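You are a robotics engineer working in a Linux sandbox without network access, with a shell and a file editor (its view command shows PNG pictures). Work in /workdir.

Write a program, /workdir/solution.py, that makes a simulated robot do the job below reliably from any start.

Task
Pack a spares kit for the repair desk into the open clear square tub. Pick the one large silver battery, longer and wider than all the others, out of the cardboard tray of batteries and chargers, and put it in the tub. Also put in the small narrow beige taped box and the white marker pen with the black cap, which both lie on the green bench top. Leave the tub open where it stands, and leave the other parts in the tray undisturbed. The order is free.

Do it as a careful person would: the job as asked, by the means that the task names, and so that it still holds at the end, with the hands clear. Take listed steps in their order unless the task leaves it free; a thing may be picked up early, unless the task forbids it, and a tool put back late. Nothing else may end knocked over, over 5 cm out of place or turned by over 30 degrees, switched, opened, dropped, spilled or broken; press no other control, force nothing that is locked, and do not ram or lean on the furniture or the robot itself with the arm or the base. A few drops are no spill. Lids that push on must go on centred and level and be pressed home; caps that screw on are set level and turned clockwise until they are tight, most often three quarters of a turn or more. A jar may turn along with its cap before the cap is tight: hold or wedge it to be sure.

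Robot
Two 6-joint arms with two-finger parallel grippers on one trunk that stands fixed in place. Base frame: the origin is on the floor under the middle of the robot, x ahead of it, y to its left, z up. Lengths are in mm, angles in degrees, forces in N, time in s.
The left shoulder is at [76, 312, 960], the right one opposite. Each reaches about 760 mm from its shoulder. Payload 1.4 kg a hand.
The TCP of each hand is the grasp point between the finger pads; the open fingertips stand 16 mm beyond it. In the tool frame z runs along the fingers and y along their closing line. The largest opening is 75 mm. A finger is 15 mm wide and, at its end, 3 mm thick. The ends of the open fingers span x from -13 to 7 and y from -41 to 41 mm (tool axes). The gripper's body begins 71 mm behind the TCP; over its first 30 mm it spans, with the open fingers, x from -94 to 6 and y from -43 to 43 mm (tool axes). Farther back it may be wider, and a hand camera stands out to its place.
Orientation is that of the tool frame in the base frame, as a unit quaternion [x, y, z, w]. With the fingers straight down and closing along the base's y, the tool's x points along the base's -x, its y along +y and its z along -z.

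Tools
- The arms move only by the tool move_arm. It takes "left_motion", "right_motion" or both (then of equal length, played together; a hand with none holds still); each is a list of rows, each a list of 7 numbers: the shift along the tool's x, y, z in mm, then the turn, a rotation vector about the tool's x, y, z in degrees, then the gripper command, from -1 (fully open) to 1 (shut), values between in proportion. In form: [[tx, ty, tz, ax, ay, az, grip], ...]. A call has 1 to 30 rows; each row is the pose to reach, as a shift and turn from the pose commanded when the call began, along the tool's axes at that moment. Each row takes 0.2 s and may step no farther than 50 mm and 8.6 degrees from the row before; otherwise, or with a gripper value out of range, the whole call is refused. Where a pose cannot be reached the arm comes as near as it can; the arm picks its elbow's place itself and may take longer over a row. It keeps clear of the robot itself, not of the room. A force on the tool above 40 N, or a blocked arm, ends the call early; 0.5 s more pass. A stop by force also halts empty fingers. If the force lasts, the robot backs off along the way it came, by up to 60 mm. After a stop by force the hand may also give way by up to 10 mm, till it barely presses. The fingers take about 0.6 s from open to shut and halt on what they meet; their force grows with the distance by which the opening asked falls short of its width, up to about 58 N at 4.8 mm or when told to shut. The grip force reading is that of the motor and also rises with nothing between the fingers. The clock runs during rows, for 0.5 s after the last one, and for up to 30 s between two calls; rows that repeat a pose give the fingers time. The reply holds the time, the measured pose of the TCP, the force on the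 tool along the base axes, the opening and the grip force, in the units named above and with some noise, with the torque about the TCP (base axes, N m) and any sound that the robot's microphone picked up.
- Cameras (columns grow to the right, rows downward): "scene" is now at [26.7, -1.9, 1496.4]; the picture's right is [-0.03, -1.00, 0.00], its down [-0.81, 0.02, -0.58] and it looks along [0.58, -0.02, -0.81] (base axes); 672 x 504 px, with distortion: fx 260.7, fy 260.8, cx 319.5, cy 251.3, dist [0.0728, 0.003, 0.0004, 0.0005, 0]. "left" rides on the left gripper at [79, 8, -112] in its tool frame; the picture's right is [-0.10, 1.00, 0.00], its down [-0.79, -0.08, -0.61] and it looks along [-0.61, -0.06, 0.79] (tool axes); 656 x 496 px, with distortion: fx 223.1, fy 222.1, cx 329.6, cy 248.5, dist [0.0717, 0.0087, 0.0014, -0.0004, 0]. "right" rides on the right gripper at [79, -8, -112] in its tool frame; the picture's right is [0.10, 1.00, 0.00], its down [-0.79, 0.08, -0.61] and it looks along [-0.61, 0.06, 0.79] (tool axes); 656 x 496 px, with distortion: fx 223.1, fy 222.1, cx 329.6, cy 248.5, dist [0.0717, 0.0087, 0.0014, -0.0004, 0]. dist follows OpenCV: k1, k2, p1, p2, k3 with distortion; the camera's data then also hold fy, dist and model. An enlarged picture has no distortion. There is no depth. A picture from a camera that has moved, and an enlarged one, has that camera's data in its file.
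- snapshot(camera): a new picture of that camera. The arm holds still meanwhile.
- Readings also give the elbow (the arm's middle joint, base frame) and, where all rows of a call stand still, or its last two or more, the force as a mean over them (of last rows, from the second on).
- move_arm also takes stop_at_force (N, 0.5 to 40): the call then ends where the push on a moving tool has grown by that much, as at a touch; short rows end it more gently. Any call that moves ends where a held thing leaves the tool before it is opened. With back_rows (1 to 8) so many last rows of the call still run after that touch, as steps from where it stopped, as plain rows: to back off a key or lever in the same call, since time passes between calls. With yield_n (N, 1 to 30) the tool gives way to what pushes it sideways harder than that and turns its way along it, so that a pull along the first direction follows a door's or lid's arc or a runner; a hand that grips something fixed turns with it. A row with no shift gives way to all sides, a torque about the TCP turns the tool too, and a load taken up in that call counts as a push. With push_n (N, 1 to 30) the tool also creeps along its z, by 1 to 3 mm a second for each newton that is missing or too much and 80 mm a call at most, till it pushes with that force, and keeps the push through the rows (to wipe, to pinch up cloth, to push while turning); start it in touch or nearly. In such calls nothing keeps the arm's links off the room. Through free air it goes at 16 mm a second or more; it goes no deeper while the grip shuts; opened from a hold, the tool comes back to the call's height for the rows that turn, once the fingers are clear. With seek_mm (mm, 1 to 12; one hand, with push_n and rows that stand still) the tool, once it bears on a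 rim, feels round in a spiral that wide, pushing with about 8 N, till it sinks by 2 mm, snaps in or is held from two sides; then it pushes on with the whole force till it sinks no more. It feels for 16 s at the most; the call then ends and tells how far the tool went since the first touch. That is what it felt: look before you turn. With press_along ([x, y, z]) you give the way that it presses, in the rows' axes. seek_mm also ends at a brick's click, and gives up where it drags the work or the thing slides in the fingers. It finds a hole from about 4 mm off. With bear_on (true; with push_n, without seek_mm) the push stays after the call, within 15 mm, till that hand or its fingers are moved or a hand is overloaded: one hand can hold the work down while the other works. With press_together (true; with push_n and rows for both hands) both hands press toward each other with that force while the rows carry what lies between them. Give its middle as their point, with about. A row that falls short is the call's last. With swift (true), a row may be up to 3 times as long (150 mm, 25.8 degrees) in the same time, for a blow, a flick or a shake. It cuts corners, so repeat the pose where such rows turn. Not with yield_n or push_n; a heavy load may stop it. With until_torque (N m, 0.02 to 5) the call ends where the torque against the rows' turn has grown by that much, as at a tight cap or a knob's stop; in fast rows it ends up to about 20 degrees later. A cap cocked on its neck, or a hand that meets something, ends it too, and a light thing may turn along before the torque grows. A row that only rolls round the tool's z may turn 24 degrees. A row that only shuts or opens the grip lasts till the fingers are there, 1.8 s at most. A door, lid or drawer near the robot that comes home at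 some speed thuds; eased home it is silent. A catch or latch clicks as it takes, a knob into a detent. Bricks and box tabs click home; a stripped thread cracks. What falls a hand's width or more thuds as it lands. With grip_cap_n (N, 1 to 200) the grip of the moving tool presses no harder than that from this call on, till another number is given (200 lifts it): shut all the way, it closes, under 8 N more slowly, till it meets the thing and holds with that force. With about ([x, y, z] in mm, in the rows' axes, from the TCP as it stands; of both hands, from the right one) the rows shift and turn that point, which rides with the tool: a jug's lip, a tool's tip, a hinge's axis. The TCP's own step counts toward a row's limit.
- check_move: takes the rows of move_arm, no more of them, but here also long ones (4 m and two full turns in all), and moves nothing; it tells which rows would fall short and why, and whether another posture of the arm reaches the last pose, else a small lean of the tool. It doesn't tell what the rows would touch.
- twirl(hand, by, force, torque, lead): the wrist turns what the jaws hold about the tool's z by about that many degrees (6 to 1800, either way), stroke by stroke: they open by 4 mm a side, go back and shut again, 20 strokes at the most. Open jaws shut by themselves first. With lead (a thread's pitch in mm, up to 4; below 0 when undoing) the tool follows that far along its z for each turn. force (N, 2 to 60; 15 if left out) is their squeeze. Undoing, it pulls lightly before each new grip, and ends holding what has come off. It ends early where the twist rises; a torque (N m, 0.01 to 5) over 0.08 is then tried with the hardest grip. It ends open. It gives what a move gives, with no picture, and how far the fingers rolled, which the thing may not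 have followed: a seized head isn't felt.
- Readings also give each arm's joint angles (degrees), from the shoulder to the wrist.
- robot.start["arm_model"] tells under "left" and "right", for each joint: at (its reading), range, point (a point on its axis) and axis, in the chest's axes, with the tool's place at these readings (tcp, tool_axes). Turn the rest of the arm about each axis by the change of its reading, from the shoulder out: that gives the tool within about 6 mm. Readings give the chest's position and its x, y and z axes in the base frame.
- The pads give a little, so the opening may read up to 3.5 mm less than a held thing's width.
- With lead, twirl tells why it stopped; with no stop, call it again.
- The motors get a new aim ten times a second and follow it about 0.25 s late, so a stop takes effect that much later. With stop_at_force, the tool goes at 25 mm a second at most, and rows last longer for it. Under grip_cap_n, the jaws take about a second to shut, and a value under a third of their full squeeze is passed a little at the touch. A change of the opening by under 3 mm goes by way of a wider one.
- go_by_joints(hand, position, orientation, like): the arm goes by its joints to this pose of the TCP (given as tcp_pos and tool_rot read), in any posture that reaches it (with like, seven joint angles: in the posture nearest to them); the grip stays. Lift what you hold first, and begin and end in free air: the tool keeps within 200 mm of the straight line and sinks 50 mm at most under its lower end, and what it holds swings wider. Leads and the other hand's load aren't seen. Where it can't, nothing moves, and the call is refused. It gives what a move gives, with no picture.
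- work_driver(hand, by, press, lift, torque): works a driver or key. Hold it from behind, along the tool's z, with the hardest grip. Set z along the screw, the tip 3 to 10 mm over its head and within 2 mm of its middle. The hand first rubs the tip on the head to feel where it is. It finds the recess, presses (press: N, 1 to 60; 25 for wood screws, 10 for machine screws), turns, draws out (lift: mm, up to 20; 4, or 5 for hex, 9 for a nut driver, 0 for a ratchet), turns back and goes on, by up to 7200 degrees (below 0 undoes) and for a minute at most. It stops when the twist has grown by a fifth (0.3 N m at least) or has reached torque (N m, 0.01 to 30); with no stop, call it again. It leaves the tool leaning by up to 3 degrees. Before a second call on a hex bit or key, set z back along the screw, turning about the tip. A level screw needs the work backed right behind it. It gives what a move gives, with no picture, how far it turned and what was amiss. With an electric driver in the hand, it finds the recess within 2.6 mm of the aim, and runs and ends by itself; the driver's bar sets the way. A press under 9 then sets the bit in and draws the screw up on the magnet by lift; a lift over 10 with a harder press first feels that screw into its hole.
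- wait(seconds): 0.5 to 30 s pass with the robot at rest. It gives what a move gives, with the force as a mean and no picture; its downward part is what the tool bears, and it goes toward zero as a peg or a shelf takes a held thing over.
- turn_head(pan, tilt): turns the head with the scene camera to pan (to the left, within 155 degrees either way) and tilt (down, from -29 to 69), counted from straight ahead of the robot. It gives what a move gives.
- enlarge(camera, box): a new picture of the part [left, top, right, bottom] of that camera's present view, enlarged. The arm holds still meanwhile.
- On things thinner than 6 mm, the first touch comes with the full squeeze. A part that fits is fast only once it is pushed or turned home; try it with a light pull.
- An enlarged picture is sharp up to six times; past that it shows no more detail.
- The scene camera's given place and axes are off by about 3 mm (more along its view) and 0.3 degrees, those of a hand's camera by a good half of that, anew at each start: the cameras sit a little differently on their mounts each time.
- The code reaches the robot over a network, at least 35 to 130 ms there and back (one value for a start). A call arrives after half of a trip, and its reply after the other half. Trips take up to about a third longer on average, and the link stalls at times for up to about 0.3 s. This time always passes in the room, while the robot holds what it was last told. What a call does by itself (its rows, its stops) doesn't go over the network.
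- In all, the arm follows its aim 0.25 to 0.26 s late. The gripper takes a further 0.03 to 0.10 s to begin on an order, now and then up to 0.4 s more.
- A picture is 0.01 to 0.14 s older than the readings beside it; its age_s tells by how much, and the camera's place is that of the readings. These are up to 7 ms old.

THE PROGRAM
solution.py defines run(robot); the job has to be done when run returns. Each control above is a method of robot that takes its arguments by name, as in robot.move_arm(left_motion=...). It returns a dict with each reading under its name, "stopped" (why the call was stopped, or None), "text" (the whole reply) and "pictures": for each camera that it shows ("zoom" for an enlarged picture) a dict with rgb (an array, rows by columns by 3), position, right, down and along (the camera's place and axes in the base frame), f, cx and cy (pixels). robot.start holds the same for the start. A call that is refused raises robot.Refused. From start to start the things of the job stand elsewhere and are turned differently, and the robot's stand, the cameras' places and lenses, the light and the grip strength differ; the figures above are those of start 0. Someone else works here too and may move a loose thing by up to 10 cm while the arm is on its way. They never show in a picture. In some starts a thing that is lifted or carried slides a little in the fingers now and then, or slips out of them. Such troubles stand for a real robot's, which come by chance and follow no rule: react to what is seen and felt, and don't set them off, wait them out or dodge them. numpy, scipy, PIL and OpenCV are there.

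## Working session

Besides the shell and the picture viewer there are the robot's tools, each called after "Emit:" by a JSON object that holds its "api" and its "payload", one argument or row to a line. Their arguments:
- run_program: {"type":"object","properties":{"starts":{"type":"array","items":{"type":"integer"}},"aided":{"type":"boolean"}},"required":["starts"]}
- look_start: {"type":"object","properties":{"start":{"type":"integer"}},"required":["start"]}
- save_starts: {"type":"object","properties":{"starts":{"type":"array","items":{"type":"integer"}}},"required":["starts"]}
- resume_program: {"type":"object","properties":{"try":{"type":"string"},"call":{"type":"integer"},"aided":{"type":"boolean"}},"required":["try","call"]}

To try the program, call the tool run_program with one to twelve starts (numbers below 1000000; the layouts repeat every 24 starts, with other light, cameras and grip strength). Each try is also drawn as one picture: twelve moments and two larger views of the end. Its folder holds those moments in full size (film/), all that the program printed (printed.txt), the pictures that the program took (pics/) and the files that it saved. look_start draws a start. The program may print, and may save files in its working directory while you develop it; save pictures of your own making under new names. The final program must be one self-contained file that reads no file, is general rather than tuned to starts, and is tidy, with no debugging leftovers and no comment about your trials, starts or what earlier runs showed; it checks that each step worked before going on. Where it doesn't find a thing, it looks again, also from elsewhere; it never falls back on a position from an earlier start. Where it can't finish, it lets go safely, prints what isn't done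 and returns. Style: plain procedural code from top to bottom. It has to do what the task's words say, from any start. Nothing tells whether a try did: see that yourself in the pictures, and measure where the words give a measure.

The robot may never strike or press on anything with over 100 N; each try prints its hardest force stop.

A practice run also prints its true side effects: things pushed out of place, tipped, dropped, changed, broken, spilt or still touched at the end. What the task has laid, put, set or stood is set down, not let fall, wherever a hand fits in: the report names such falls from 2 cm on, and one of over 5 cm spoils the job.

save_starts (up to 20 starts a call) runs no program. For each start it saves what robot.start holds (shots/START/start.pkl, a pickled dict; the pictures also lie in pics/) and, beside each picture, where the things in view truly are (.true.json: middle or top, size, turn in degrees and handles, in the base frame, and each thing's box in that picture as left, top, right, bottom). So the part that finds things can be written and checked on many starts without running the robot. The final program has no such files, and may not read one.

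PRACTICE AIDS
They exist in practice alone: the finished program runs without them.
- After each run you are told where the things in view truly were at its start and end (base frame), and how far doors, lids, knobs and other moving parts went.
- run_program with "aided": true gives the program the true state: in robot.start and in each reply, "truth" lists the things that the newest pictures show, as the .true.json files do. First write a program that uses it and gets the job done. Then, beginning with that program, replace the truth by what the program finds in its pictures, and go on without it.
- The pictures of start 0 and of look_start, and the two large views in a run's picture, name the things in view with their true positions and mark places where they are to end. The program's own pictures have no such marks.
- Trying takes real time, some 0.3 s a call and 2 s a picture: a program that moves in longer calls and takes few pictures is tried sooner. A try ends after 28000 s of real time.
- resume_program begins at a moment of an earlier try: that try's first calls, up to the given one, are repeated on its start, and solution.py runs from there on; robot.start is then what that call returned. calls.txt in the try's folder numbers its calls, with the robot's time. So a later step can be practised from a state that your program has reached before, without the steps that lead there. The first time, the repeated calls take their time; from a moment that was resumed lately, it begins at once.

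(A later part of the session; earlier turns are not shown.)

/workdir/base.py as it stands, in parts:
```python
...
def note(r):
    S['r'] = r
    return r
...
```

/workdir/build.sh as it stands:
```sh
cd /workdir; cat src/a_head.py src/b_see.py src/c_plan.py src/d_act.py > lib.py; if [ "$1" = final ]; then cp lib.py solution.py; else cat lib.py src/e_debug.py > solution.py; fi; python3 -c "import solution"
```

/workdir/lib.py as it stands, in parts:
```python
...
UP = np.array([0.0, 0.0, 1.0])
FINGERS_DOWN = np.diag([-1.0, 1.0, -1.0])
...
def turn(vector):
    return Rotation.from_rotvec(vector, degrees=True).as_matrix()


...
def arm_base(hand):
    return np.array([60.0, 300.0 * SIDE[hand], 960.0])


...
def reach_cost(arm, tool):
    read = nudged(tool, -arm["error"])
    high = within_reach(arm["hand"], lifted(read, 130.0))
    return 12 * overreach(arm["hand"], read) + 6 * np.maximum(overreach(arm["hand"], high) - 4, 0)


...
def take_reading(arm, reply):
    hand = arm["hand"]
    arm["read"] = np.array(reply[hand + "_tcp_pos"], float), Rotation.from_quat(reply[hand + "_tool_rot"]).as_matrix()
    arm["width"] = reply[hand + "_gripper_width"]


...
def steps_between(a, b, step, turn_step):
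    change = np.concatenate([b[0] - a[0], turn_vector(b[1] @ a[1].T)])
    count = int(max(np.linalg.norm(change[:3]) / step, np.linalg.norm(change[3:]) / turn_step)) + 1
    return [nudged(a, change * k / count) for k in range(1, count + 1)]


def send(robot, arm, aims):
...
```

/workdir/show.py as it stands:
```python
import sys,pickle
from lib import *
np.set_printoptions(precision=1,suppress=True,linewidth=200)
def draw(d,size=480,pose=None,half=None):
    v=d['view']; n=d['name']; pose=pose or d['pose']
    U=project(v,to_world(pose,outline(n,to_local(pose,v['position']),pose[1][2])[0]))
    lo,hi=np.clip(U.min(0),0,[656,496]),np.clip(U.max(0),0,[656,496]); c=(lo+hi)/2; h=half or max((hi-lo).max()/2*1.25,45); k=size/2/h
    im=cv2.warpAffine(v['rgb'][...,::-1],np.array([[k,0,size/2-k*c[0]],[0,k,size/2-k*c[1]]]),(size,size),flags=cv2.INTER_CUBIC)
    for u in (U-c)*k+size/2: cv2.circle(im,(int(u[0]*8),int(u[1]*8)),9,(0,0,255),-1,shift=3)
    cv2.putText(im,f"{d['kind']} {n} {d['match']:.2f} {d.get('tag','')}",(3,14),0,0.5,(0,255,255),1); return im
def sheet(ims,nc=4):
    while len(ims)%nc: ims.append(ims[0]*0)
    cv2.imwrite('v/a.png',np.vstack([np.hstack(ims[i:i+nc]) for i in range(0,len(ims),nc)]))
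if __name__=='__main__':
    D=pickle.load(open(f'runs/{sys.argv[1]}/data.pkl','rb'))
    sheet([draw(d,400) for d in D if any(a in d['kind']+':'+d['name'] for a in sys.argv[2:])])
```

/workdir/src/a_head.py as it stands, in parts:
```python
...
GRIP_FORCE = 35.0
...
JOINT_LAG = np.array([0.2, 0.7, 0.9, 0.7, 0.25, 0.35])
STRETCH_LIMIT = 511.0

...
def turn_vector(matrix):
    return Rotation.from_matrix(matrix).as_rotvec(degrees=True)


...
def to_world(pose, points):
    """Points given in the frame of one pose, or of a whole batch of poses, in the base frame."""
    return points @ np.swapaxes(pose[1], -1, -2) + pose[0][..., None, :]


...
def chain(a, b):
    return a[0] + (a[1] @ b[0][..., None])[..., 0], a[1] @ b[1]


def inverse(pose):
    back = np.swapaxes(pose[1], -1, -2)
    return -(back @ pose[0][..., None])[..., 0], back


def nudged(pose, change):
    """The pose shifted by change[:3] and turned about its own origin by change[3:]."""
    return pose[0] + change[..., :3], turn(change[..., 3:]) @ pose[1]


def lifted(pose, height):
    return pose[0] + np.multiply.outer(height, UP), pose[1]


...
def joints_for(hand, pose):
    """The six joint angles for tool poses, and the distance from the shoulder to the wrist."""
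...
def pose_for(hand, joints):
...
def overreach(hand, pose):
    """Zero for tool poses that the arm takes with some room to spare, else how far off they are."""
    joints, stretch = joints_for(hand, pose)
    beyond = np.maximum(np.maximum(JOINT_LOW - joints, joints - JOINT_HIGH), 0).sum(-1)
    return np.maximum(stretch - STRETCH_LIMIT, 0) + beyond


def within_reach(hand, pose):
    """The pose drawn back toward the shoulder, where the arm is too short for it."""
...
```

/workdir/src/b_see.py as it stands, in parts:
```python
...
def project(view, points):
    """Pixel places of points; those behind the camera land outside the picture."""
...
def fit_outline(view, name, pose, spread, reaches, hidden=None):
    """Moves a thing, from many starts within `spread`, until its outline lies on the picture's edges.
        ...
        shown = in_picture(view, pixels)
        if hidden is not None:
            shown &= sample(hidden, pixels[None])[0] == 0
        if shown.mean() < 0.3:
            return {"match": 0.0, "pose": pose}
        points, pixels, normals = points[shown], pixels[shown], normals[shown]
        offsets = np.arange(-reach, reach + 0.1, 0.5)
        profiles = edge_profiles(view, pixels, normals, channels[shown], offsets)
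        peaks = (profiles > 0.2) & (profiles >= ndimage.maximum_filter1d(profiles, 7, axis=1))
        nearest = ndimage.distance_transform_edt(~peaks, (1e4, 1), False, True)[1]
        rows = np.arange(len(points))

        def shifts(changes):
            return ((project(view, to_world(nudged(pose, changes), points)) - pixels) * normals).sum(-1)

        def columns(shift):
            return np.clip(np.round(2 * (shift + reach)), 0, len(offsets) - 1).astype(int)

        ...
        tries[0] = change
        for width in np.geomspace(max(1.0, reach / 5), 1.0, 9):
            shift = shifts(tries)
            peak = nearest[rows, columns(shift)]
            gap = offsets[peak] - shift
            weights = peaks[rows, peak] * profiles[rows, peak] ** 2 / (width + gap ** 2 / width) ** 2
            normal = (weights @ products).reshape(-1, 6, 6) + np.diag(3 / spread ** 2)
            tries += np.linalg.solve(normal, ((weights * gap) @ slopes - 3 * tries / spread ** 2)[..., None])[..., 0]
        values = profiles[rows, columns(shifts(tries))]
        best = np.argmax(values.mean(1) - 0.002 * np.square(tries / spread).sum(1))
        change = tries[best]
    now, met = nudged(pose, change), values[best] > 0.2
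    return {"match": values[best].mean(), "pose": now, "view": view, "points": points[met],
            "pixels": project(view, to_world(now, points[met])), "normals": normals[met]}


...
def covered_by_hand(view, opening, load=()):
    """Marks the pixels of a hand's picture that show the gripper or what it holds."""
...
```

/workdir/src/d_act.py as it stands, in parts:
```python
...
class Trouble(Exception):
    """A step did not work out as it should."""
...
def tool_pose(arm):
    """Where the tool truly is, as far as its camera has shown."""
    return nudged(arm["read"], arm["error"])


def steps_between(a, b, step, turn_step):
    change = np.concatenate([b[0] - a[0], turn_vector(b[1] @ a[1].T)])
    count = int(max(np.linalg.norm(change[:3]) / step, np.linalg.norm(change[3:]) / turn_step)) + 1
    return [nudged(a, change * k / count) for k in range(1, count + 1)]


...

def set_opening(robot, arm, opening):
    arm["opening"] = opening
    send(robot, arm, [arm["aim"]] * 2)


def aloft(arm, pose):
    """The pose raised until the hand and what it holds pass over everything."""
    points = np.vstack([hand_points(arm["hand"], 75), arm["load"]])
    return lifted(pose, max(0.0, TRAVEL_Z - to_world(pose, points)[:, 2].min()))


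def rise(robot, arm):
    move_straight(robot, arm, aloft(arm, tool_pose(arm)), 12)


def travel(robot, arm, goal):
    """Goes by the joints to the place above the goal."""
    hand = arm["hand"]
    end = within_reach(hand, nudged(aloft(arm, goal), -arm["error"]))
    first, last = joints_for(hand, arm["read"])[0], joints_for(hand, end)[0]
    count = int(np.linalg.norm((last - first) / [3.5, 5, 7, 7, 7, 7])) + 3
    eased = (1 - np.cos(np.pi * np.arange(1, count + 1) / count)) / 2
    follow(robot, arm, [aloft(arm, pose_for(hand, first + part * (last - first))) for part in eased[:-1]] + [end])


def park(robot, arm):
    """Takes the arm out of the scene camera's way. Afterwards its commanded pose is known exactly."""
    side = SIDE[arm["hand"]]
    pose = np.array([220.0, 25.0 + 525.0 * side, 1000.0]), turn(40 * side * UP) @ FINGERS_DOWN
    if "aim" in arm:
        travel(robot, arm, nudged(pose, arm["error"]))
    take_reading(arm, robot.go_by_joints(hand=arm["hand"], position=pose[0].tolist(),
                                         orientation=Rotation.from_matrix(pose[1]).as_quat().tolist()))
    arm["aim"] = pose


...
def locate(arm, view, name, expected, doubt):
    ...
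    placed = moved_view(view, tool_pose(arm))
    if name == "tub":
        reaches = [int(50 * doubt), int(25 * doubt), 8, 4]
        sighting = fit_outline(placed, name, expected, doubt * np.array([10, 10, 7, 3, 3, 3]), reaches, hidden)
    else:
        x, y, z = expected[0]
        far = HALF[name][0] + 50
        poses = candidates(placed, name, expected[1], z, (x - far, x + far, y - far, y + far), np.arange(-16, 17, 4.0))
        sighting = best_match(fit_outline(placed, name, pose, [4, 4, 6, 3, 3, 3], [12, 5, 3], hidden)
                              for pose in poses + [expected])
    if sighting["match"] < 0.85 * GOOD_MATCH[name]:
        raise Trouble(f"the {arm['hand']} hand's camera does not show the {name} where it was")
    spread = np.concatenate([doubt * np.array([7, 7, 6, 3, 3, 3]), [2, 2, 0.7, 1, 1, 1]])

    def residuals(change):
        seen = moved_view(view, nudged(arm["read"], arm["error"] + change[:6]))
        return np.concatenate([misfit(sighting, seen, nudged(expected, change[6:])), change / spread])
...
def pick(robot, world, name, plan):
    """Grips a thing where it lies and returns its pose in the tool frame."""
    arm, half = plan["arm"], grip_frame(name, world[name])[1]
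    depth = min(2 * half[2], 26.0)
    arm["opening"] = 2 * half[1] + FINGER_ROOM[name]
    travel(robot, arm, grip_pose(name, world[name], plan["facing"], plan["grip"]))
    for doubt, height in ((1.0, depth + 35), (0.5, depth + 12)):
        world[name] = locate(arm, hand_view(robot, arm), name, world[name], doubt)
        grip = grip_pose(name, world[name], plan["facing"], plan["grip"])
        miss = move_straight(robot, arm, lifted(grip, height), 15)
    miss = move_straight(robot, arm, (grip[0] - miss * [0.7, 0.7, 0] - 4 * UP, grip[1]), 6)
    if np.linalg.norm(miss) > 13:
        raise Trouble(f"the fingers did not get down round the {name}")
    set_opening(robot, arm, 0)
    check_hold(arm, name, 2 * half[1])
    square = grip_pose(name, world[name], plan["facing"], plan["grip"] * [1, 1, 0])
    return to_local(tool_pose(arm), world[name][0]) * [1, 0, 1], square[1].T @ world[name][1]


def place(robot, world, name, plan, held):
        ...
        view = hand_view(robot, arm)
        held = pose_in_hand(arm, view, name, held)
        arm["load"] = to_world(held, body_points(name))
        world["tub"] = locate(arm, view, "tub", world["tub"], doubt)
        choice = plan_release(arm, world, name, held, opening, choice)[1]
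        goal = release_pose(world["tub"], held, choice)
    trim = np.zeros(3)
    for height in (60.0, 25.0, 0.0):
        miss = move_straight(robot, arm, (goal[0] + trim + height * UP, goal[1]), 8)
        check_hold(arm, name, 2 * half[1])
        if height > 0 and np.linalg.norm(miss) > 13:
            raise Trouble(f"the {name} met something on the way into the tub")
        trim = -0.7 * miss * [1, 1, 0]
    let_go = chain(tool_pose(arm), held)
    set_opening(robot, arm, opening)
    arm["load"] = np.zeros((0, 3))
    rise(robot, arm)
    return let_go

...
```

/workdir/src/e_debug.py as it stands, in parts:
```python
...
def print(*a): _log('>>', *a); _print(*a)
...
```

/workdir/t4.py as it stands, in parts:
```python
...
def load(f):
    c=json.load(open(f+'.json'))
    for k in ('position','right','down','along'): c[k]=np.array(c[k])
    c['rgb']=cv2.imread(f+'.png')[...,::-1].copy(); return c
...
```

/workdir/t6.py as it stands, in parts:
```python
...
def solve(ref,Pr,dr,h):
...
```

View /workdir/v/a.png

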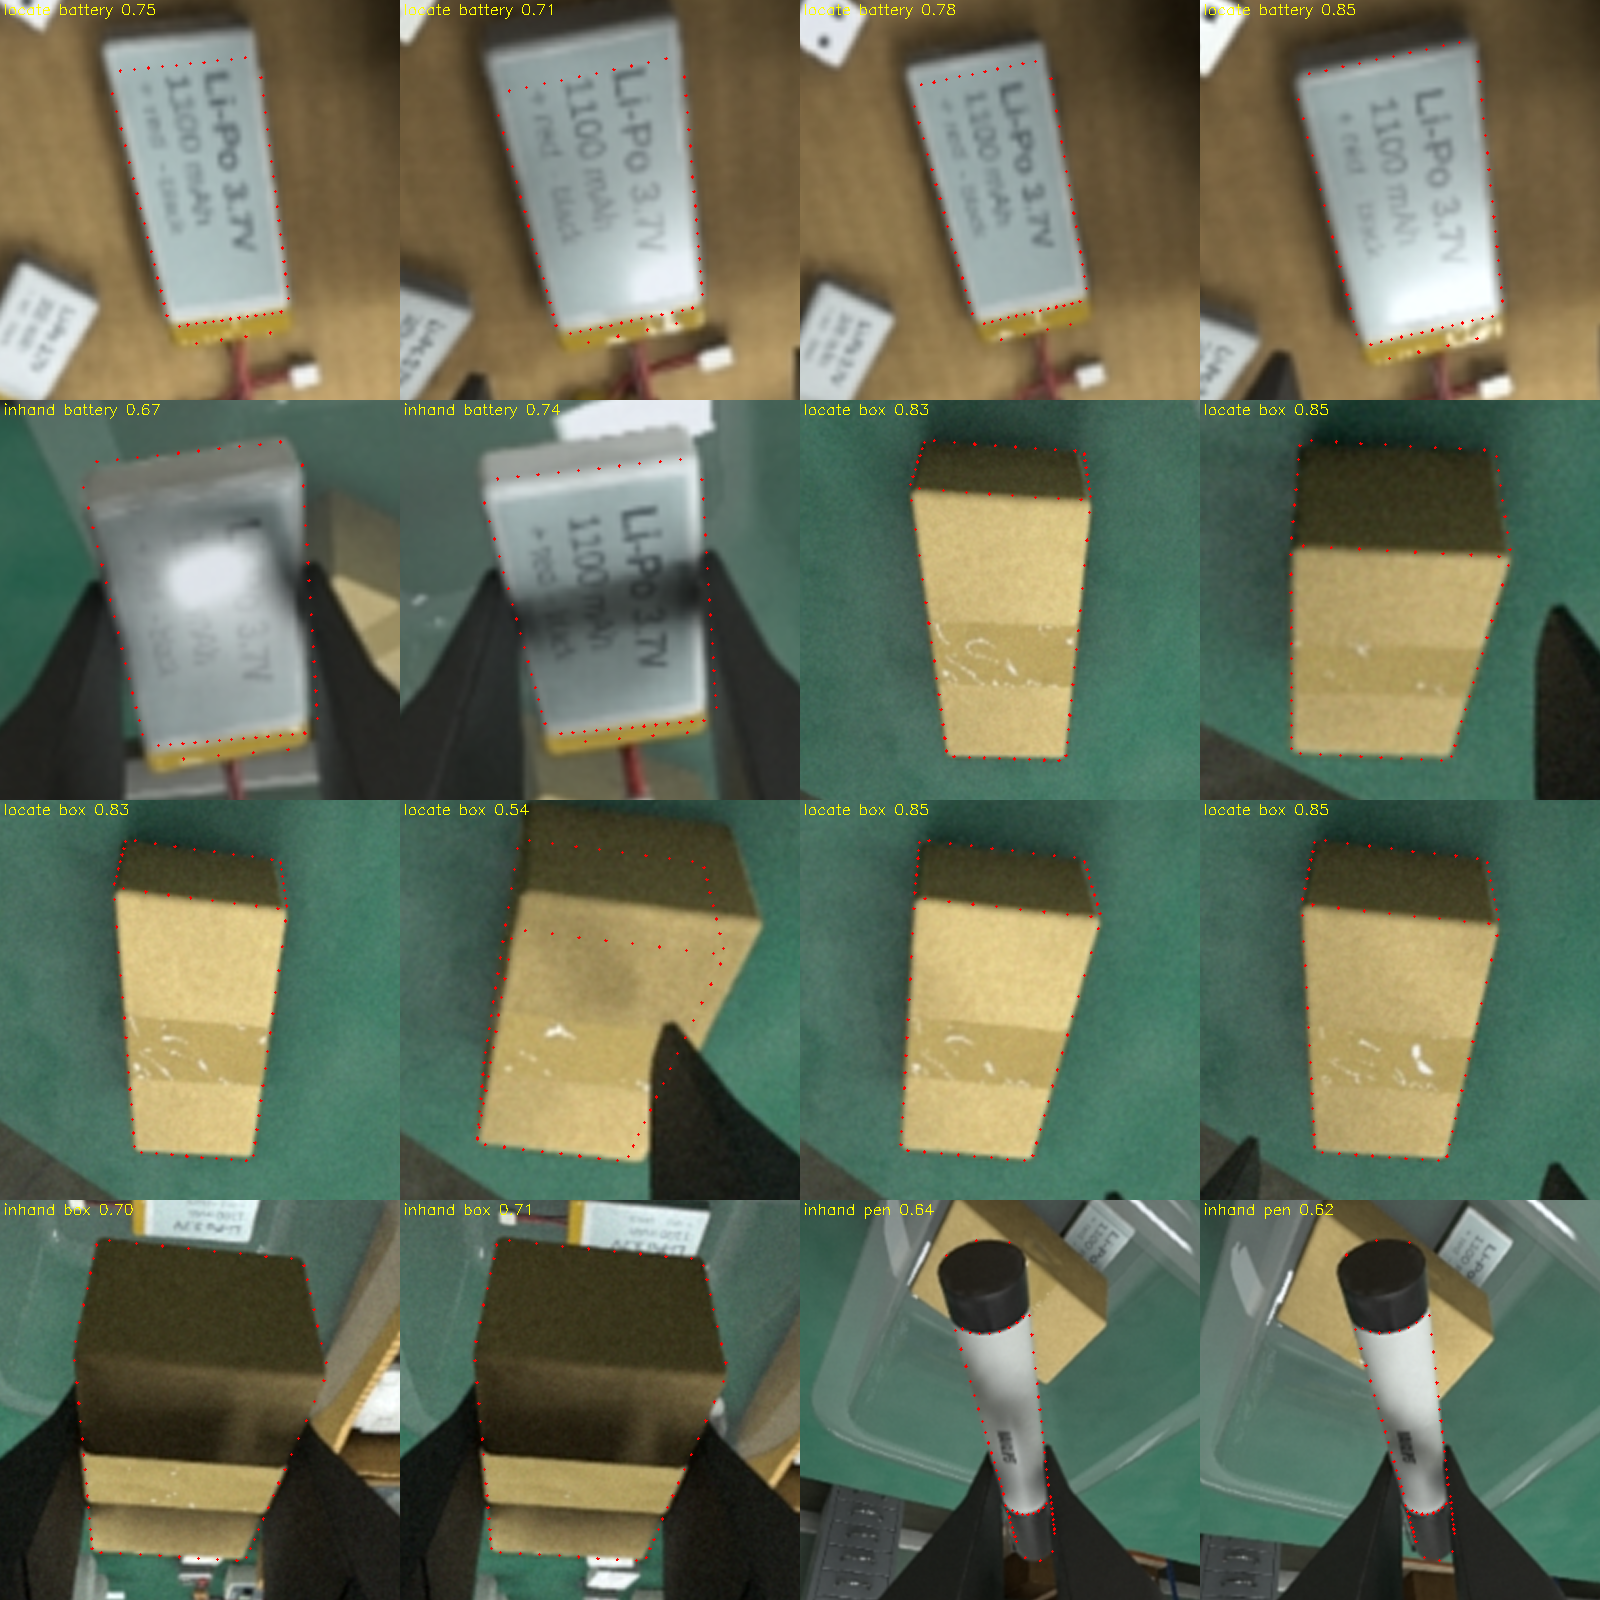

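```bash
cd /workdir && python3 - <<'E'
from show import *
D=pickle.load(open('runs/006_start0/data.pkl','rb'))
for d in D:
    if d['kind']=='locate': print(d['name'],d['arm']['hand'],round(d['match'],2),d['raw']['position'],d['raw'].get('age_s'),joints_for(d['arm']['hand'],d['arm']['read']), joints_for(d['arm']['hand'],d['arm']['aim'])[1])
E
sed -n 44,62p runs/006_start0/calls.txt | tr '\n' ';'
```

```text
battery left 0.75 [  80.3    8.2 -111.9] 0.027 (array([ -10.2,   55.2,   48.5,   69.1,   69.4, -100.1]), np.float64(492.7171557110643)) 492.33899861766383
battery left 0.71 [  80.7    7.1 -111.5] 0.042 (array([ -10.5,   59.1,   59.6,   58.2,   68.8, -105. ]), np.float64(475.59386703462496)) 474.9407360494615
battery left 0.78 [  79.9    8.1 -112.1] 0.043 (array([  -8.9,   51.5,   55.3,   64.9,   74.3, -102.3]), np.float64(482.72523960900486)) 483.6860339723076
battery left 0.85 [  80.     8.1 -111.9] 0.022 (array([  -9.1,   55.4,   66.9,   50.1,   74.1, -101.9]), np.float64(461.6977758944638)) 462.56814644338436
tub left 0.63 [  79.3    9.  -113.3] 0.039 (array([ 24.6,  64.9,  26.6,  83. ,  63.7, -74.2]), np.float64(512.99960549873)) 513.4388829010601
tub left 0.68 [  79.9    7.8 -111.9] 0.033 (array([ 32.3,  68. ,  26.1,  70.8,  87.3, -67.9]), np.float64(513.2416916671032)) 513.0009581428659
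box right 0.83 [  79.1   -8.3 -112.3] 0.041 (array([ 15.4,  53.2,  54.5,  65.5, 103.8,  66. ]), np.float64(483.93881653041785)) 483.0756088132544
box right 0.85 [  78.7   -8.3 -112.4] 0.029 (array([ 15.5,  54.1,  64.4,  57.5, 103. ,  63.8]), np.float64(466.72068947825414)) 466.3325473002796
box right 0.83 [  79.5   -8.8 -111.1] 0.049 (array([ 10.5,  68.5,  22.7,  80.6, 101.7,  56.1]), np.float64(514.6929008175285)) 513.0110629557131
box right 0.54 [  80.4   -9.5 -110.5] 0.055 (array([ 10. ,  63.8,  46.1,  65.5, 100.9,  55.5]), np.float64(495.83362119989994)) 497.8098762744099
box right 0.85 [  79.6   -9.  -111.4] 0.035 (array([ 10.2,  63.8,  35.6,  75.5, 101. ,  55.8]), np.float64(506.90078099715777)) 509.0286642156015
box right 0.85 [  78.6   -8.4 -112.2] 0.032 (array([ 10.8,  68. ,  34.4,  71.1, 101.9,  56.5]), np.float64(507.8742699337794)) 508.65971875601986
tub right 0.58 [  79.3   -8.2 -112.9] 0.053 (array([ 34.8,  64.3,  27.9,  70.5, 103.9,  36.4]), np.float64(512.3193366786128)) 512.530093965676
tub right 0.52 [  79.5   -8.4 -112. ] 0.035 (array([ 32.2,  68.3,  25.3,  70. , 102.9,  33.4]), np.float64(513.6329513187068)) 513.4376646431898
pen left 0.84 [  78.9    8.7 -111.4] 0.04 (array([ 46.4,  31.7,  92.4,  35.8, 101. ,  26.3]), np.float64(399.47469601593684)) 398.5127501010666
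pen left 0.84 [  79.     8.6 -111.6] 0.052 (array([ 46.1,  39.2,  97.9,  22.8, 100.1,  26.4]), np.float64(383.1611869464504)) 381.6732298695161
tub left 0.68 [  79.7    8.5 -112.2] 0.044 (array([ 29.1,  61.3,  33.8,  63.3,  78.4, -25.1]), np.float64(508.3744131497371)) 508.1852315383229
tub left 0.66 [  79.8    8.6 -111.8] 0.026 (array([ 32.4,  68.2,  25. ,  65.4,  86.2, -24.6]), np.float64(513.7904707880762)) 513.4383378374238
44 97.0 s enlarge;45 100.4 s enlarge;46 118.7 s move_arm;47 118.8 s snapshot;48 120.5 s move_arm;49 120.7 s snapshot;50 122.5 s move_arm;51 128.3 s move_arm;52 129.2 s go_by_joints;53 130.3 s turn_head;54 130.5 s snapshot;55 130.6 s enlarge;56 134.1 s enlarge;57 151.4 s move_arm;58 151.5 s snapshot;59 153.6 s move_arm;60 153.7 s snapshot;61 155.3 s move_arm;62 161.4 s move_arm;
```

```bash
cd /workdir && cat > src/x_exp.py <<'E'

import pickle
def run(robot):
    np.set_printoptions(precision=1, suppress=True, linewidth=220)
    arm={"hand": "right", "error": np.zeros(6), "opening": 0.0, "load": np.zeros((0, 3))}
    take_reading(arm, robot.start)
    M=turn(10*UP)@turn([0,-15,0])@FINGERS_DOWN
    out=turn(10*UP)[:,0]
    p=lambda r,z:(arm_base('right')*[1,1,0]+r*out+z*UP,M)
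    pose=p(430,880)
    take_reading(arm, robot.go_by_joints(hand='right', position=pose[0].tolist(), orientation=Rotation.from_matrix(pose[1]).as_quat().tolist())); arm['aim']=pose
    robot.snapshot(camera='right')
    L=[]
    class R:
        def move_arm(s,**k):
            s.r=robot.move_arm(**k); return s.r
    ro=R()
    def go(r,z):
        send(ro,arm,steps_between(arm['aim'],p(r,z),10,5))
        t=[t for t in ro.r['truth'] if t['name']=='narrow taped box'][0]
        q,s=joints_for('right',arm['read'])
        L.append(f"r{r:.0f} z{z} s{joints_for('right',arm['aim'])[1]:.0f}/{s:.1f} J3 {q[2]:.0f} lag {(arm['read'][0]-arm['aim'][0])@turn(10*UP)} dq {(q-joints_for('right',arm['aim'])[0])[1:4]} true-read {(t['centre']-arm['read'][0])@turn(10*UP)} {t['tilt']}")
    def rmax(z,s):
        rs=np.arange(400,750,0.5); return max(r for r in rs if joints_for('right',p(r,z))[1]<s)
    for s in (440,480,495,503,508,511,513,514.5,515.5,517,514,511,508,500,480): go(rmax(860,s),860)
    r=rmax(860,511)
    for z in (860,840,820,800,800,800,790,780,790,800,820,860): go(r,z)
    r=rmax(860,450)
    for z in (860,840,820,800,800,790,780,790,800,820,860): go(r,z)
    open('log.txt','w').write('\n'.join(L))
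E
cat lib.py src/x_exp.py > solution.py
```

```text
(no output)
```

Emit:
{"api": "resume_program", "payload": {
  "try": "006_start0",
  "call": 75,
  "aided": true
}}

```text
start 0: the program ran to its end; ended at 240 s after 40 calls; force stops 0; side effects: small box is still touched; picture: runs/007_start0/film.png
truly, at the start (base frame, mm): large battery middle [570.0, 355.0, 731.0], turned -92.0 degrees; clear kit tub middle [553.0, -5.0, 770.0], turned 85.0 degrees; narrow taped box middle [524.0, -165.0, 740.0], turned -51.0 degrees; marker pen middle [379.0, -17.0, 729.0], turned -16.0 degrees; kit leaflet middle [357.0, 478.0, 753.0], its own corners [[387.0, 520.0, 752.0], [333.0, 524.0, 752.0], [327.0, 436.0, 752.0], [381.0, 432.0, 753.0]], 100% lying open; folded leaflet middle [357.0, 469.0, 752.0], turned -178.0 degrees; folded leaflet middle [358.0, 467.0, 749.0], turned 179.0 degrees; folded leaflet middle [357.0, 472.0, 743.0], turned -177.0 degrees; fitting guide middle [387.0, 468.0, 756.0], its own corners [[441.0, 518.0, 734.0], [328.0, 517.0, 759.0], [330.0, 417.0, 764.0], [445.0, 419.0, 739.0]], 100% lying open; folded leaflet middle [358.0, 472.0, 740.0], turned 177.0 degrees; folded leaflet middle [357.0, 471.0, 738.0], turned 176.0 degrees; folded leaflet middle [359.0, 470.0, 732.0], turned 179.0 degrees; folded leaflet middle [357.0, 471.0, 729.0], turned -178.0 degrees; folded leaflet middle [358.0, 469.0, 728.0], turned 178.0 degrees; folded leaflet middle [357.0, 468.0, 726.0], turned 180.0 degrees; usb charger middle [441.0, 429.0, 758.0], turned -150.0 degrees
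truly, at the end (base frame, mm): large battery middle [569.0, -8.0, 728.0], turned -95.0 degrees; clear kit tub middle [553.0, -5.0, 770.0], turned 85.0 degrees; narrow taped box middle [520.0, -215.0, 846.0], turned 8.0 degrees; marker pen middle [379.0, -17.0, 729.0], turned -16.0 degrees; kit leaflet middle [357.0, 478.0, 753.0], its own corners [[387.0, 520.0, 752.0], [333.0, 524.0, 752.0], [327.0, 436.0, 752.0], [381.0, 432.0, 753.0]], 100% lying open; fitting guide middle [387.0, 468.0, 755.0], its own corners [[442.0, 518.0, 735.0], [327.0, 516.0, 757.0], [330.0, 417.0, 764.0], [445.0, 419.0, 739.0]], 100% lying open; usb charger middle [441.0, 429.0, 758.0], turned -150.0 degrees; usb charger middle [442.0, 427.0, 749.0], turned -155.0 degrees; usb charger middle [430.0, 419.0, 737.0], turned -63.0 degrees; usb charger middle [454.0, 468.0, 742.0], turned -178.0 degrees; small battery middle [360.0, 336.0, 750.0], turned 140.0 degrees; small battery middle [371.0, 350.0, 743.0], turned 77.0 degrees; usb charger middle [461.0, 515.0, 729.0], turned -164.0 degrees; usb charger middle [474.0, 497.0, 740.0], turned -170.0 degrees; small battery middle [405.0, 340.0, 744.0], turned 1.0 degrees; ring-marked carton tongue middle [728.0, 58.0, 722.0], turned to 100.0 degrees (shut 18.0, open 108.0)
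truly, parts that move: ring-marked carton tongue turns from 18 (shut) to 108 (open) degrees: 100 at the start, 100 to 100 on the way, 100 at the end; ring-marked carton lid turns from 0 (shut) to 150 (open) degrees: 88 at the start, 88 to 88 on the way, 88 at the end
```

```bash
cd /workdir && cat runs/007*/log.txt | sed 's/  */ /g'
```

```text
r456 z860 s440/438.6 J3 77 lag [-3.7 1. -0.8] dq [-0.2 0.5 0.3] true-read [-2.1 4. -5.2] 1
r498 z860 s480/479.2 J3 57 lag [-1.3 0. 1.9] dq [-0.4 0.3 0.1] true-read [6.2 4.8 1.1] 3
r513 z860 s495/494.8 J3 47 lag [-1.4 0.8 3.5] dq [-0.3 -0.2 0.7] true-read [5.2 4.6 0.5] 3
r522 z860 s503/504.2 J3 39 lag [1.6 0.3 4.6] dq [ 0.2 -1.5 0.9] true-read [4.9 5.1 0.4] 3
r527 z860 s508/509.7 J3 32 lag [-0.8 0.2 1.4] dq [ 1. -2.2 1.7] true-read [6.8 5.3 4.6] 3
r530 z860 s511/511.7 J3 29 lag [-1. 0.3 2.8] dq [ 0.4 -1.4 1.3] true-read [4.1 5.2 2.2] 3
r532 z860 s513/513.7 J3 25 lag [-1.6 0.6 -1.8] dq [ 1.1 -1.9 1.5] true-read [5.6 4.4 3.8] 3
r534 z860 s514/515.6 J3 19 lag [-3.8 0.1 -6.5] dq [ 2.9 -4.5 3.2] true-read [6.3 4.9 7.5] 3
r534 z860 s515/516.2 J3 16 lag [-2.1 0.4 -3.4] dq [ 3. -5.3 3.3] true-read [-1.4 4.5 -1.6] 2
r536 z860 s517/516.4 J3 14 lag [3.7 1. 7.1] dq [-0.8 0. -0.6] true-read [-1.7 3.6 -7.1] 3
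r533 z860 s514/516.3 J3 14 lag [-4.8 0.1 -9.5] dq [ 6.6 -11.3 7. ] true-read [ 4.6 4.5 -0.5] 1
r530 z860 s511/512.1 J3 28 lag [2.8 0.2 4.6] dq [ 0.5 -2. 0.8] true-read [-6. 4.4 -4.6] 3
r527 z860 s508/508.9 J3 33 lag [1.7 0.4 4. ] dq [ 0.2 -1.2 0.6] true-read [ -9. 4.4 -12. ] 1
r518 z860 s500/500.5 J3 42 lag [ 1.3 0.6 -6.1] dq [ 1. -0.6 -0.2] true-read [ -6.2 4.2 -11.9] 1
r498 z860 s480/479.6 J3 57 lag [-3.1 -0.1 -8.9] dq [1. 0.1 0.2] true-read [ 5.9 4.2 -0.1] 2
r530 z860 s511/512.4 J3 28 lag [-4.5 0.2 -3.5] dq [ 1.7 -2.6 2.5] true-read [19.7 5.2 19.5] 5
r530 z840 s506/505.9 J3 37 lag [-3.6 0.1 -1.2] dq [ 0.2 -0.3 1. ] true-read [ 3.5 5. -4.8] 2
r530 z820 s501/501.5 J3 41 lag [-0.4 0.4 5.5] dq [-0.4 -0.4 0.7] true-read [ 4.2 3.9 -4.5] 3
r530 z800 s497/498.1 J3 44 lag [0.8 0.4 7.5] dq [-0.5 -0.6 0.8] true-read [ 5.2 4.6 -4.5] 3
r530 z800 s497/498.1 J3 44 lag [0.8 0.4 7.5] dq [-0.5 -0.6 0.8] true-read [ 5.2 4.6 -4.5] 3
r530 z800 s497/498.0 J3 44 lag [0.7 0.4 7.5] dq [-0.6 -0.5 0.8] true-read [ 5.3 4.6 -4.5] 3
r530 z790 s496/496.8 J3 45 lag [ 0.9 -0.1 7. ] dq [-0.4 -0.8 1. ] true-read [ 5.2 5.1 -4. ] 3
r530 z780 s494/495.0 J3 47 lag [0.2 0.2 6.4] dq [-0.5 -0.5 0.9] true-read [ 5.8 4.8 -4.4] 3
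r530 z790 s496/495.4 J3 46 lag [-2. 0.4 -2.9] dq [0.2 0.3 0. ] true-read [ 4.9 4.1 -4.1] 2
r530 z800 s497/496.9 J3 45 lag [-3.6 -0.2 -8.4] dq [ 0.8 0.3 -0. ] true-read [ 4.6 5.1 -5.6] 2
r530 z820 s501/501.0 J3 42 lag [ -4.8 0. -14.9] dq [1.6 0.1 0. ] true-read [ 4.6 4.1 -6.1] 1
r530 z860 s511/512.0 J3 28 lag [ -4.1 0.6 -19.4] dq [ 3.2 -1.9 1.2] true-read [ 6. 4.1 -1.6] 1
r466 z860 s450/449.9 J3 73 lag [ -6. 0. -10.9] dq [ 1.4 -0.1 0.9] true-read [-11.6 3.2 -19.1] 3
r466 z840 s444/446.1 J3 74 lag [ 0.6 -0.9 2.3] dq [ 0.2 -1. 1. ] true-read [ 6.2 4.9 -3.3] 3
r466 z820 s439/440.8 J3 77 lag [0.7 0.2 5.3] dq [-0.2 -0.9 1.1] true-read [ 6.2 3.8 -3.3] 3
r466 z800 s434/435.5 J3 79 lag [ 0.5 -0. 4.9] dq [-0.4 -0.4 0.8] true-read [ 6.4 4. -3.9] 3
r466 z800 s434/435.5 J3 79 lag [ 0.5 -0. 4.9] dq [-0.4 -0.4 0.8] true-read [ 6.4 4. -3.9] 3
r466 z790 s433/433.8 J3 79 lag [0.7 0.3 5. ] dq [-0.4 -0.5 0.8] true-read [ 6.1 3.7 -4. ] 3
r466 z780 s431/432.5 J3 80 lag [ 1.1 -0. 5.1] dq [-0.4 -0.6 0.9] true-read [ 6.8 3.8 -3.1] 3
r466 z790 s433/432.8 J3 80 lag [-2.5 -0.5 -4.9] dq [ 0.7 -0.1 0.3] true-read [ 6.3 4. -4.1] 2
r466 z800 s434/434.2 J3 79 lag [ -5.7 -0.2 -11.2] dq [1.4 0.1 0.3] true-read [ 6.4 3.2 -4.8] 1
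r466 z820 s439/438.2 J3 78 lag [ -4.6 -0.1 -10.6] dq [1.3 0.2 0.1] true-read [ 6.4 4. -4.4] 2
r466 z860 s450/448.6 J3 73 lag [-4.2 -0.7 -9.9] dq [ 0.9 0.6 -0.1] true-read [ 6. 4.5 -5.1] 2
```

```bash
cd /workdir && python3 - <<'E'
s=open('src/x_exp.py').read()
a=s.index("    def go(r,z):"); 
s=s[:a]+'''    def note(tag):
        t=[t for t in ro.r['truth'] if t['name']=='narrow taped box'][0]
        L.append(f"{tag} t{ro.r['time_s']} lag {((arm['read'][0]-arm['aim'][0])@turn(10*UP))[::2]} true-aim {((t['centre']-arm['aim'][0])@turn(10*UP)-[5.5,0,-4.3])[::2]} F {ro.r['right_force'][0]}")
    def go(r,z,step,n):
        send(ro,arm,steps_between(arm['aim'],p(r,z),step,5)); note(f'go {r} {z} {step}')
        for k in range(n):
            ro.r=robot.wait(seconds=0.5); take_reading(arm,ro.r); note('  ')
    go(498,860,10,3); go(530,860,10,6); go(498,860,10,5); go(530,860,3,3); go(533,860,3,3); go(540,800,6,2)
    open('log.txt','w').write('\\n'.join(L))
'''
open('src/x_exp.py','w').write(s)
E
cat lib.py src/x_exp.py > solution.py
```

```text
(no output)
```

Emit:
{"api": "resume_program", "payload": {
  "try": "006_start0",
  "call": 75,
  "aided": true
}}

```text
start 0: the program ran to its end; ended at 233 s after 30 calls; force stops 0; side effects: small box is still touched; picture: runs/008_start0/film.png
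truly, at the start (base frame, mm): large battery middle [570.0, 355.0, 731.0], turned -92.0 degrees; clear kit tub middle [553.0, -5.0, 770.0], turned 85.0 degrees; narrow taped box middle [524.0, -165.0, 740.0], turned -51.0 degrees; marker pen middle [379.0, -17.0, 729.0], turned -16.0 degrees; kit leaflet middle [357.0, 478.0, 753.0], its own corners [[387.0, 520.0, 752.0], [333.0, 524.0, 752.0], [327.0, 436.0, 752.0], [381.0, 432.0, 753.0]], 100% lying open; folded leaflet middle [357.0, 469.0, 752.0], turned -178.0 degrees; folded leaflet middle [358.0, 467.0, 749.0], turned 179.0 degrees; folded leaflet middle [357.0, 472.0, 743.0], turned -177.0 degrees; fitting guide middle [387.0, 468.0, 756.0], its own corners [[441.0, 518.0, 734.0], [328.0, 517.0, 759.0], [330.0, 417.0, 764.0], [445.0, 419.0, 739.0]], 100% lying open; folded leaflet middle [358.0, 472.0, 740.0], turned 177.0 degrees; folded leaflet middle [357.0, 471.0, 738.0], turned 176.0 degrees; folded leaflet middle [359.0, 470.0, 732.0], turned 179.0 degrees; folded leaflet middle [357.0, 471.0, 729.0], turned -178.0 degrees; folded leaflet middle [358.0, 469.0, 728.0], turned 178.0 degrees; folded leaflet middle [357.0, 468.0, 726.0], turned 180.0 degrees; usb charger middle [441.0, 429.0, 758.0], turned -150.0 degrees
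truly, at the end (base frame, mm): large battery middle [569.0, -8.0, 728.0], turned -95.0 degrees; clear kit tub middle [553.0, -5.0, 770.0], turned 85.0 degrees; narrow taped box middle [594.0, -201.0, 807.0], turned 8.0 degrees; marker pen middle [379.0, -17.0, 729.0], turned -16.0 degrees; kit leaflet middle [357.0, 478.0, 753.0], its own corners [[387.0, 520.0, 752.0], [333.0, 524.0, 752.0], [327.0, 436.0, 752.0], [381.0, 432.0, 753.0]], 100% lying open; ring-marked carton seam-side flap middle [752.0, 29.0, 729.0], turned to 92.0 degrees (shut 0.0, open 120.0); fitting guide middle [387.0, 468.0, 755.0], its own corners [[442.0, 518.0, 735.0], [327.0, 516.0, 757.0], [330.0, 417.0, 764.0], [445.0, 419.0, 739.0]], 100% lying open; ring-marked carton tongue middle [728.0, 58.0, 722.0], turned to 100.0 degrees (shut 18.0, open 108.0); ring-marked carton lid middle [743.0, 60.0, 721.0], turned to 88.0 degrees (shut 0.0, open 150.0); ring-marked carton plain-side flap middle [743.0, 91.0, 729.0], turned to 92.0 degrees (shut 0.0, open 120.0); usb charger middle [441.0, 429.0, 758.0], turned -150.0 degrees; usb charger middle [442.0, 427.0, 749.0], turned -155.0 degrees; ring-marked carton middle [802.0, 68.0, 731.0], turned 98.0 degrees; usb charger middle [430.0, 419.0, 737.0], turned -63.0 degrees; usb charger middle [454.0, 468.0, 742.0], turned -178.0 degrees; dot-marked carton bottom tongue middle [720.0, 135.0, 755.0], turned to 108.0 degrees (shut 18.0, open 108.0)
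truly, parts that move: ring-marked carton tongue turns from 18 (shut) to 108 (open) degrees: 100 at the start, 100 to 100 on the way, 100 at the end; ring-marked carton lid turns from 0 (shut) to 150 (open) degrees: 88 at the start, 88 to 88 on the way, 88 at the end; dot-marked carton bottom tongue turns from 18 (shut) to 108 (open) degrees: 108 at the start, 108 to 108 on the way, 108 at the end; ring-marked carton seam-side flap turns from 0 (shut) to 120 (open) degrees: 92 at the start, 92 to 92 on the way, 92 at the end; ring-marked carton plain-side flap turns from 0 (shut) to 120 (open) degrees: 92 at the start, 92 to 92 on the way, 92 at the end
```

```bash
cd /workdir && cat runs/008*/log.txt | sed 's/  */ /g'
```

```text
go 498 860 10 t198.4 lag [-1.3 0.7] true-aim [-0.9 6.3] F -9.0
 t199.6 lag [-1.2 0.8] true-aim [-0.9 6.3] F -7.0
 t200.7 lag [-1.1 0.8] true-aim [-0.9 6.3] F -6.4
 t201.8 lag [-1.1 0.9] true-aim [-0.9 6.3] F -5.7
go 530 860 10 t203.4 lag [-6.6 -5.6] true-aim [ 7.8 20.3] F -6.6
 t204.6 lag [-1.3 -3.3] true-aim [-4.4 -0.7] F 7.8
 t205.7 lag [-1.3 -3.3] true-aim [-4.6 -0.7] F 7.3
 t206.8 lag [-1.4 -3.3] true-aim [-4.6 -0.7] F 7.1
 t208.0 lag [-1.4 -3.4] true-aim [-4.6 -0.7] F 7.3
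 t209.1 lag [-1.4 -3.4] true-aim [-4.6 -0.7] F 8.1
 t210.2 lag [-1.5 -3.4] true-aim [-4.6 -0.7] F 7.2
go 498 860 10 t211.7 lag [-1.5 -8.5] true-aim [-25.5 -25.7] F 7.1
 t212.8 lag [ -4.9 -10.8] true-aim [-5.1 -6.7] F -4.2
 t213.9 lag [ -4.7 -10.7] true-aim [-4.2 -6.7] F -3.5
 t215.1 lag [ -4.6 -10.5] true-aim [-4.2 -5.7] F -3.9
 t216.2 lag [ -4.5 -10.4] true-aim [-4.2 -5.7] F -3.2
 t217.4 lag [ -4.2 -10.2] true-aim [-4.2 -5.7] F -3.7
go 530 860 3 t220.2 lag [-3.3 0.2] true-aim [ 1.5 15.3] F -9.8
 t221.3 lag [-0.8 1.1] true-aim [-4.6 5.3] F 0.3
 t222.5 lag [-0.8 1.1] true-aim [-4.6 4.3] F -0.2
 t223.6 lag [-0.9 1.1] true-aim [-4.6 4.3] F -1.1
go 533 860 3 t224.5 lag [-5.2 -5.9] true-aim [ 1.6 10.3] F 5.3
 t225.6 lag [ -5.3 -14.5] true-aim [-12.7 -12.7] F 5.0
 t226.8 lag [ -4.8 -14.2] true-aim [-11.7 -12.7] F 9.2
 t227.9 lag [ -4.8 -14.1] true-aim [-11.7 -12.7] F 8.2
go 540 800 6 t230.8 lag [0.2 7.1] true-aim [-2.4 11.3] F -3.5
 t231.9 lag [0.1 7. ] true-aim [-2.4 11.3] F -3.5
 t233.0 lag [0.1 6.9] true-aim [-2.4 11.3] F -4.0
```

```bash
cd /workdir && python3 - <<'E'
s=open('src/b_see.py').read()
a=s.index("        peaks = (profiles > 0.2)"); b=s.index("        values = profiles[rows, columns(shifts(tries))]")
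s=s[:a]+'''        crests = profiles * (profiles >= ndimage.maximum_filter1d(profiles, 7, axis=1))
        strongest = np.argsort(-crests, axis=1)[:, :5]
        rows = np.arange(len(points))
        strengths = crests[rows[:, None], strongest] ** 2

        def shifts(changes):
            return ((project(view, to_world(nudged(pose, changes), points)) - pixels) * normals).sum(-1)

        slopes = 10 * shifts(change + 0.1 * np.eye(6)).T
        products = (slopes[:, :, None] * slopes[:, None]).reshape(-1, 36)
        tries = change + spread * reach / reaches[0] * random.standard_normal((8 * reach, 6))
        tries[:4] = change
        widest = random.uniform(1, max(1, reach / 2.5), (len(tries), 1, 1))
        for narrowing in np.linspace(1, 0, 9):
            gaps = offsets[strongest] - shifts(tries)[..., None]
            weights = strengths / (1 + (gaps / widest ** narrowing) ** 2) ** 2
            normal = (weights.sum(2) @ products).reshape(-1, 6, 6) + np.diag(2 / spread ** 2)
            pull = (weights * gaps).sum(2) @ slopes - 2 * tries / spread ** 2
            tries += np.linalg.solve(normal, pull[..., None])[..., 0]
        values = profiles[rows, np.clip(np.round(2 * (shifts(tries) + reach)), 0, len(offsets) - 1).astype(int)]
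'''+s[b+len("        values = profiles[rows, columns(shifts(tries))]\n"):]
open('src/b_see.py','w').write(s)

s=open('src/a_head.py').read()
s=s.replace("STRETCH_LIMIT = 511.0","STRETCH_LIMIT = 508.5")
open('src/a_head.py','w').write(s)

s=open('src/c_plan.py').read()
s=s.replace('''    return 12 * overreach(arm["hand"], read) + 6 * np.maximum(overreach(arm["hand"], high) - 4, 0)''','''    return (12 * overreach(arm["hand"], read) + 1.5 * np.maximum(overreach(arm["hand"], lifted(read, 60.0)) - 3, 0)
            + 6 * np.maximum(overreach(arm["hand"], high) - 4, 0))''')
open('src/c_plan.py','w').write(s)

s=open('src/d_act.py').read()
a=s.index("def steps_between"); b=s.index("def set_opening")
s=s[:a]+'''def difference(a, b):
    return np.concatenate([b[0] - a[0], turn_vector(b[1] @ a[1].T)])


def send(robot, arm, aims):
    grip = float(np.clip(1 - arm["opening"] / 37.5, -1, 1))
    steps = [chain(inverse(arm["aim"]), aim) for aim in aims]
    rows = [shift.tolist() + turn_vector(spin).tolist() + [grip] for shift, spin in steps]
    reply = robot.move_arm(**{arm["hand"] + "_motion": rows}, grip_cap_n=GRIP_FORCE)
    take_reading(arm, reply)
    arm["aim"] = arm["read"] if reply["stopped"] else aims[-1]
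    if reply["stopped"]:
        raise Trouble(reply["stopped"])


def follow(robot, arm, path):
    """Goes through poses, as the arm reads them.

    Each joint is led by what friction makes it lag. The soft arm swings after a jerk, so the
    motion starts and ends gently and is given a moment to settle.
    """
    hand = arm["hand"]
    joints, lead = joints_for(hand, arm["read"])[0], np.zeros(6)
    aims, rows_needed = [joints_for(hand, arm["aim"])[0]], [0.0]
    for pose in path:
        previous, joints = joints, joints_for(hand, within_reach(hand, pose))[0]
        lead = np.clip(lead + 2 * (joints - previous), -JOINT_LAG, JOINT_LAG)
        aims.append(joints + lead)
        shift, spin = np.linalg.norm(difference(pose_for(hand, aims[-2]), pose_for(hand, aims[-1])).reshape(2, 3), axis=1)
        rows_needed.append(rows_needed[-1] + max(shift / 25, spin / 4.3, np.abs(aims[-1] - aims[-2])[:3].max() / 2.5))
    legs = int(rows_needed[-1] / 30) + 1
    per_leg = rows_needed[-1] / legs
    time = np.linspace(0, 1, min(30, int(4 + 5 * np.sqrt(per_leg))) + 1)[1:]
    for leg in range(legs):
        progress = per_leg * (leg + time ** 3 * (10 - 15 * time + 6 * time ** 2))
        rows = np.stack([np.interp(progress, rows_needed, column) for column in np.transpose(aims)], 1)
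        send(robot, arm, [pose_for(hand, row) for row in rows])
    take_reading(arm, robot.wait(seconds=0.5))


def move_straight(robot, arm, goal):
    """Returns by how much the tool misses the goal."""
    change = difference(arm["read"], nudged(goal, -arm["error"]))
    follow(robot, arm, [nudged(arm["read"], part * change) for part in np.linspace(0, 1, 7)[1:]])
    return tool_pose(arm)[0] - goal[0]


'''+s[b:]
s=s.replace("aloft(arm, tool_pose(arm)), 12)","aloft(arm, tool_pose(arm)))")
a=s.index("    count = int(np.linalg.norm((last - first)"); b=s.index("def park")
s=s[:a]+'''    between = np.linspace(first, last, 20)[1:-1]
    follow(robot, arm, [aloft(arm, pose_for(hand, joints)) for joints in between] + [end])


'''+s[b:]
s=s.replace("lifted(grip, height), 15)","lifted(grip, height))").replace("- 4 * UP, grip[1]), 6)","- 4 * UP, grip[1]))").replace("height * UP, goal[1]), 8)","height * UP, goal[1]))")
s=s.replace("if height > 0 and np.linalg.norm(miss) > 13:","if height > 0 and miss[2] > 12:")
open('src/d_act.py','w').write(s)
E
cp lib.py lib_old.py; sh build.sh
cat > t11.py <<'E'
import lib,lib_old,time
from show import *
D=[d for d in pickle.load(open('runs/006_start0/data.pkl','rb')) if d['kind']=='locate']
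rng=np.random.default_rng(1)
for d in D:
    n=d['name']; hid=covered_by_hand(d['raw'],d['arm']['width'],d['arm']['load']); v=d['view']
    sp,re=([10,10,7,3,3,3],[50,25,8,4]) if n=='tub' else ([4,4,6,3,3,3],[12,5,3])
    P=[nudged(d['pose'],rng.standard_normal(6)*sp*0.7) for _ in range(6)]
    print(n,round(d['match'],2),end=' ')
    for L in (lib_old,lib):
        t0=time.time(); print([round(100*L.fit_outline(v,n,p,sp,re,hid)['match']) for p in P],f'{(time.time()-t0)/6:.2f}',end=' ')
    print()
E
python3 t11.py
```

```text
battery 0.75 [89, 75, 75, 75, 74, 74] 0.02 [89, 88, 87, 88, 75, 76] 0.02 
battery 0.71 [71, 70, 86, 70, 85, 71] 0.02 [71, 87, 87, 71, 87, 86] 0.02 
battery 0.78 [76, 84, 77, 85, 73, 84] 0.02 [86, 86, 86, 87, 86, 85] 0.02 
battery 0.85 [86, 86, 85, 87, 87, 87] 0.02 [87, 87, 86, 87, 87, 87] 0.01 
tub 0.63 [64, 64, 64, 63, 64, 64] 0.08 [64, 64, 64, 64, 64, 64] 0.11 
tub 0.68 [68, 68, 68, 69, 68, 69] 0.08 [68, 68, 69, 68, 68, 68] 0.10 
box 0.83 [84, 83, 84, 83, 83, 83] 0.02 [84, 83, 84, 83, 83, 84] 0.02 
box 0.85 [85, 84, 85, 83, 85, 85] 0.02 [85, 84, 85, 84, 85, 85] 0.02 
box 0.83 [84, 84, 84, 83, 83, 84] 0.02 [84, 84, 84, 83, 84, 84] 0.02 
box 0.54 [53, 54, 54, 54, 62, 54] 0.02 [62, 54, 85, 86, 86, 55] 0.02 
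box 0.85 [85, 85, 85, 84, 85, 85] 0.02 [85, 85, 85, 85, 85, 85] 0.02 
box 0.85 [84, 85, 84, 84, 85, 84] 0.02 [85, 85, 84, 84, 85, 84] 0.02 
tub 0.58 [58, 58, 57, 58, 57, 58] 0.08 [58, 58, 57, 58, 58, 58] 0.10 
tub 0.52 [53, 52, 51, 52, 53, 51] 0.08 [52, 52, 51, 52, 52, 52] 0.10 
pen 0.84 [84, 85, 84, 85, 84, 84] 0.02 [84, 84, 84, 85, 84, 84] 0.02 
pen 0.84 [84, 84, 83, 83, 83, 84] 0.02 [84, 84, 83, 84, 83, 83] 0.02 
tub 0.68 [68, 68, 68, 68, 67, 68] 0.09 [68, 68, 68, 68, 68, 68] 0.12 
tub 0.66 [66, 66, 66, 66, 66, 66] 0.09 [66, 66, 66, 66, 66, 66] 0.12 
```

```bash
cd /workdir && sed -i 's/\[4, 4, 6, 3, 3, 3\], \[12, 5, 3\]/[5, 5, 6, 3, 3, 3], [28, 14, 4]/' src/d_act.py && sed -i 's/\[4,4,6,3,3,3\],\[12,5,3\]/[5,5,6,3,3,3],[28,14,4]/; s/(lib_old,lib)/(lib,)/' t11.py && sh build.sh && python3 t11.py | grep -v tub
cat > lg.sh <<'E'
for d in "$@"; do echo "== $d"; grep -v " find " /workdir/runs/$d/log.txt | sed 's/dq.*F/F/; s/  */ /g; s/\[ /[/g; s/ \]/]/g; s/| .*//' | cut -c1-170; done
E
```

```text
battery 0.75 [90, 88, 87, 89, 89, 81] 0.03 
battery 0.71 [86, 87, 87, 86, 88, 86] 0.03 
battery 0.78 [85, 86, 86, 87, 86, 85] 0.03 
battery 0.85 [87, 86, 86, 87, 87, 87] 0.03 
box 0.83 [84, 84, 84, 83, 83, 84] 0.05 
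box 0.85 [85, 84, 85, 84, 85, 85] 0.05 
box 0.83 [84, 84, 84, 84, 84, 84] 0.05 
box 0.54 [86, 86, 86, 86, 86, 86] 0.04 
box 0.85 [85, 85, 85, 85, 85, 85] 0.05 
box 0.85 [84, 85, 85, 84, 85, 84] 0.05 
pen 0.84 [84, 84, 84, 84, 84, 84] 0.04 
pen 0.84 [84, 84, 83, 83, 83, 84] 0.04 
```

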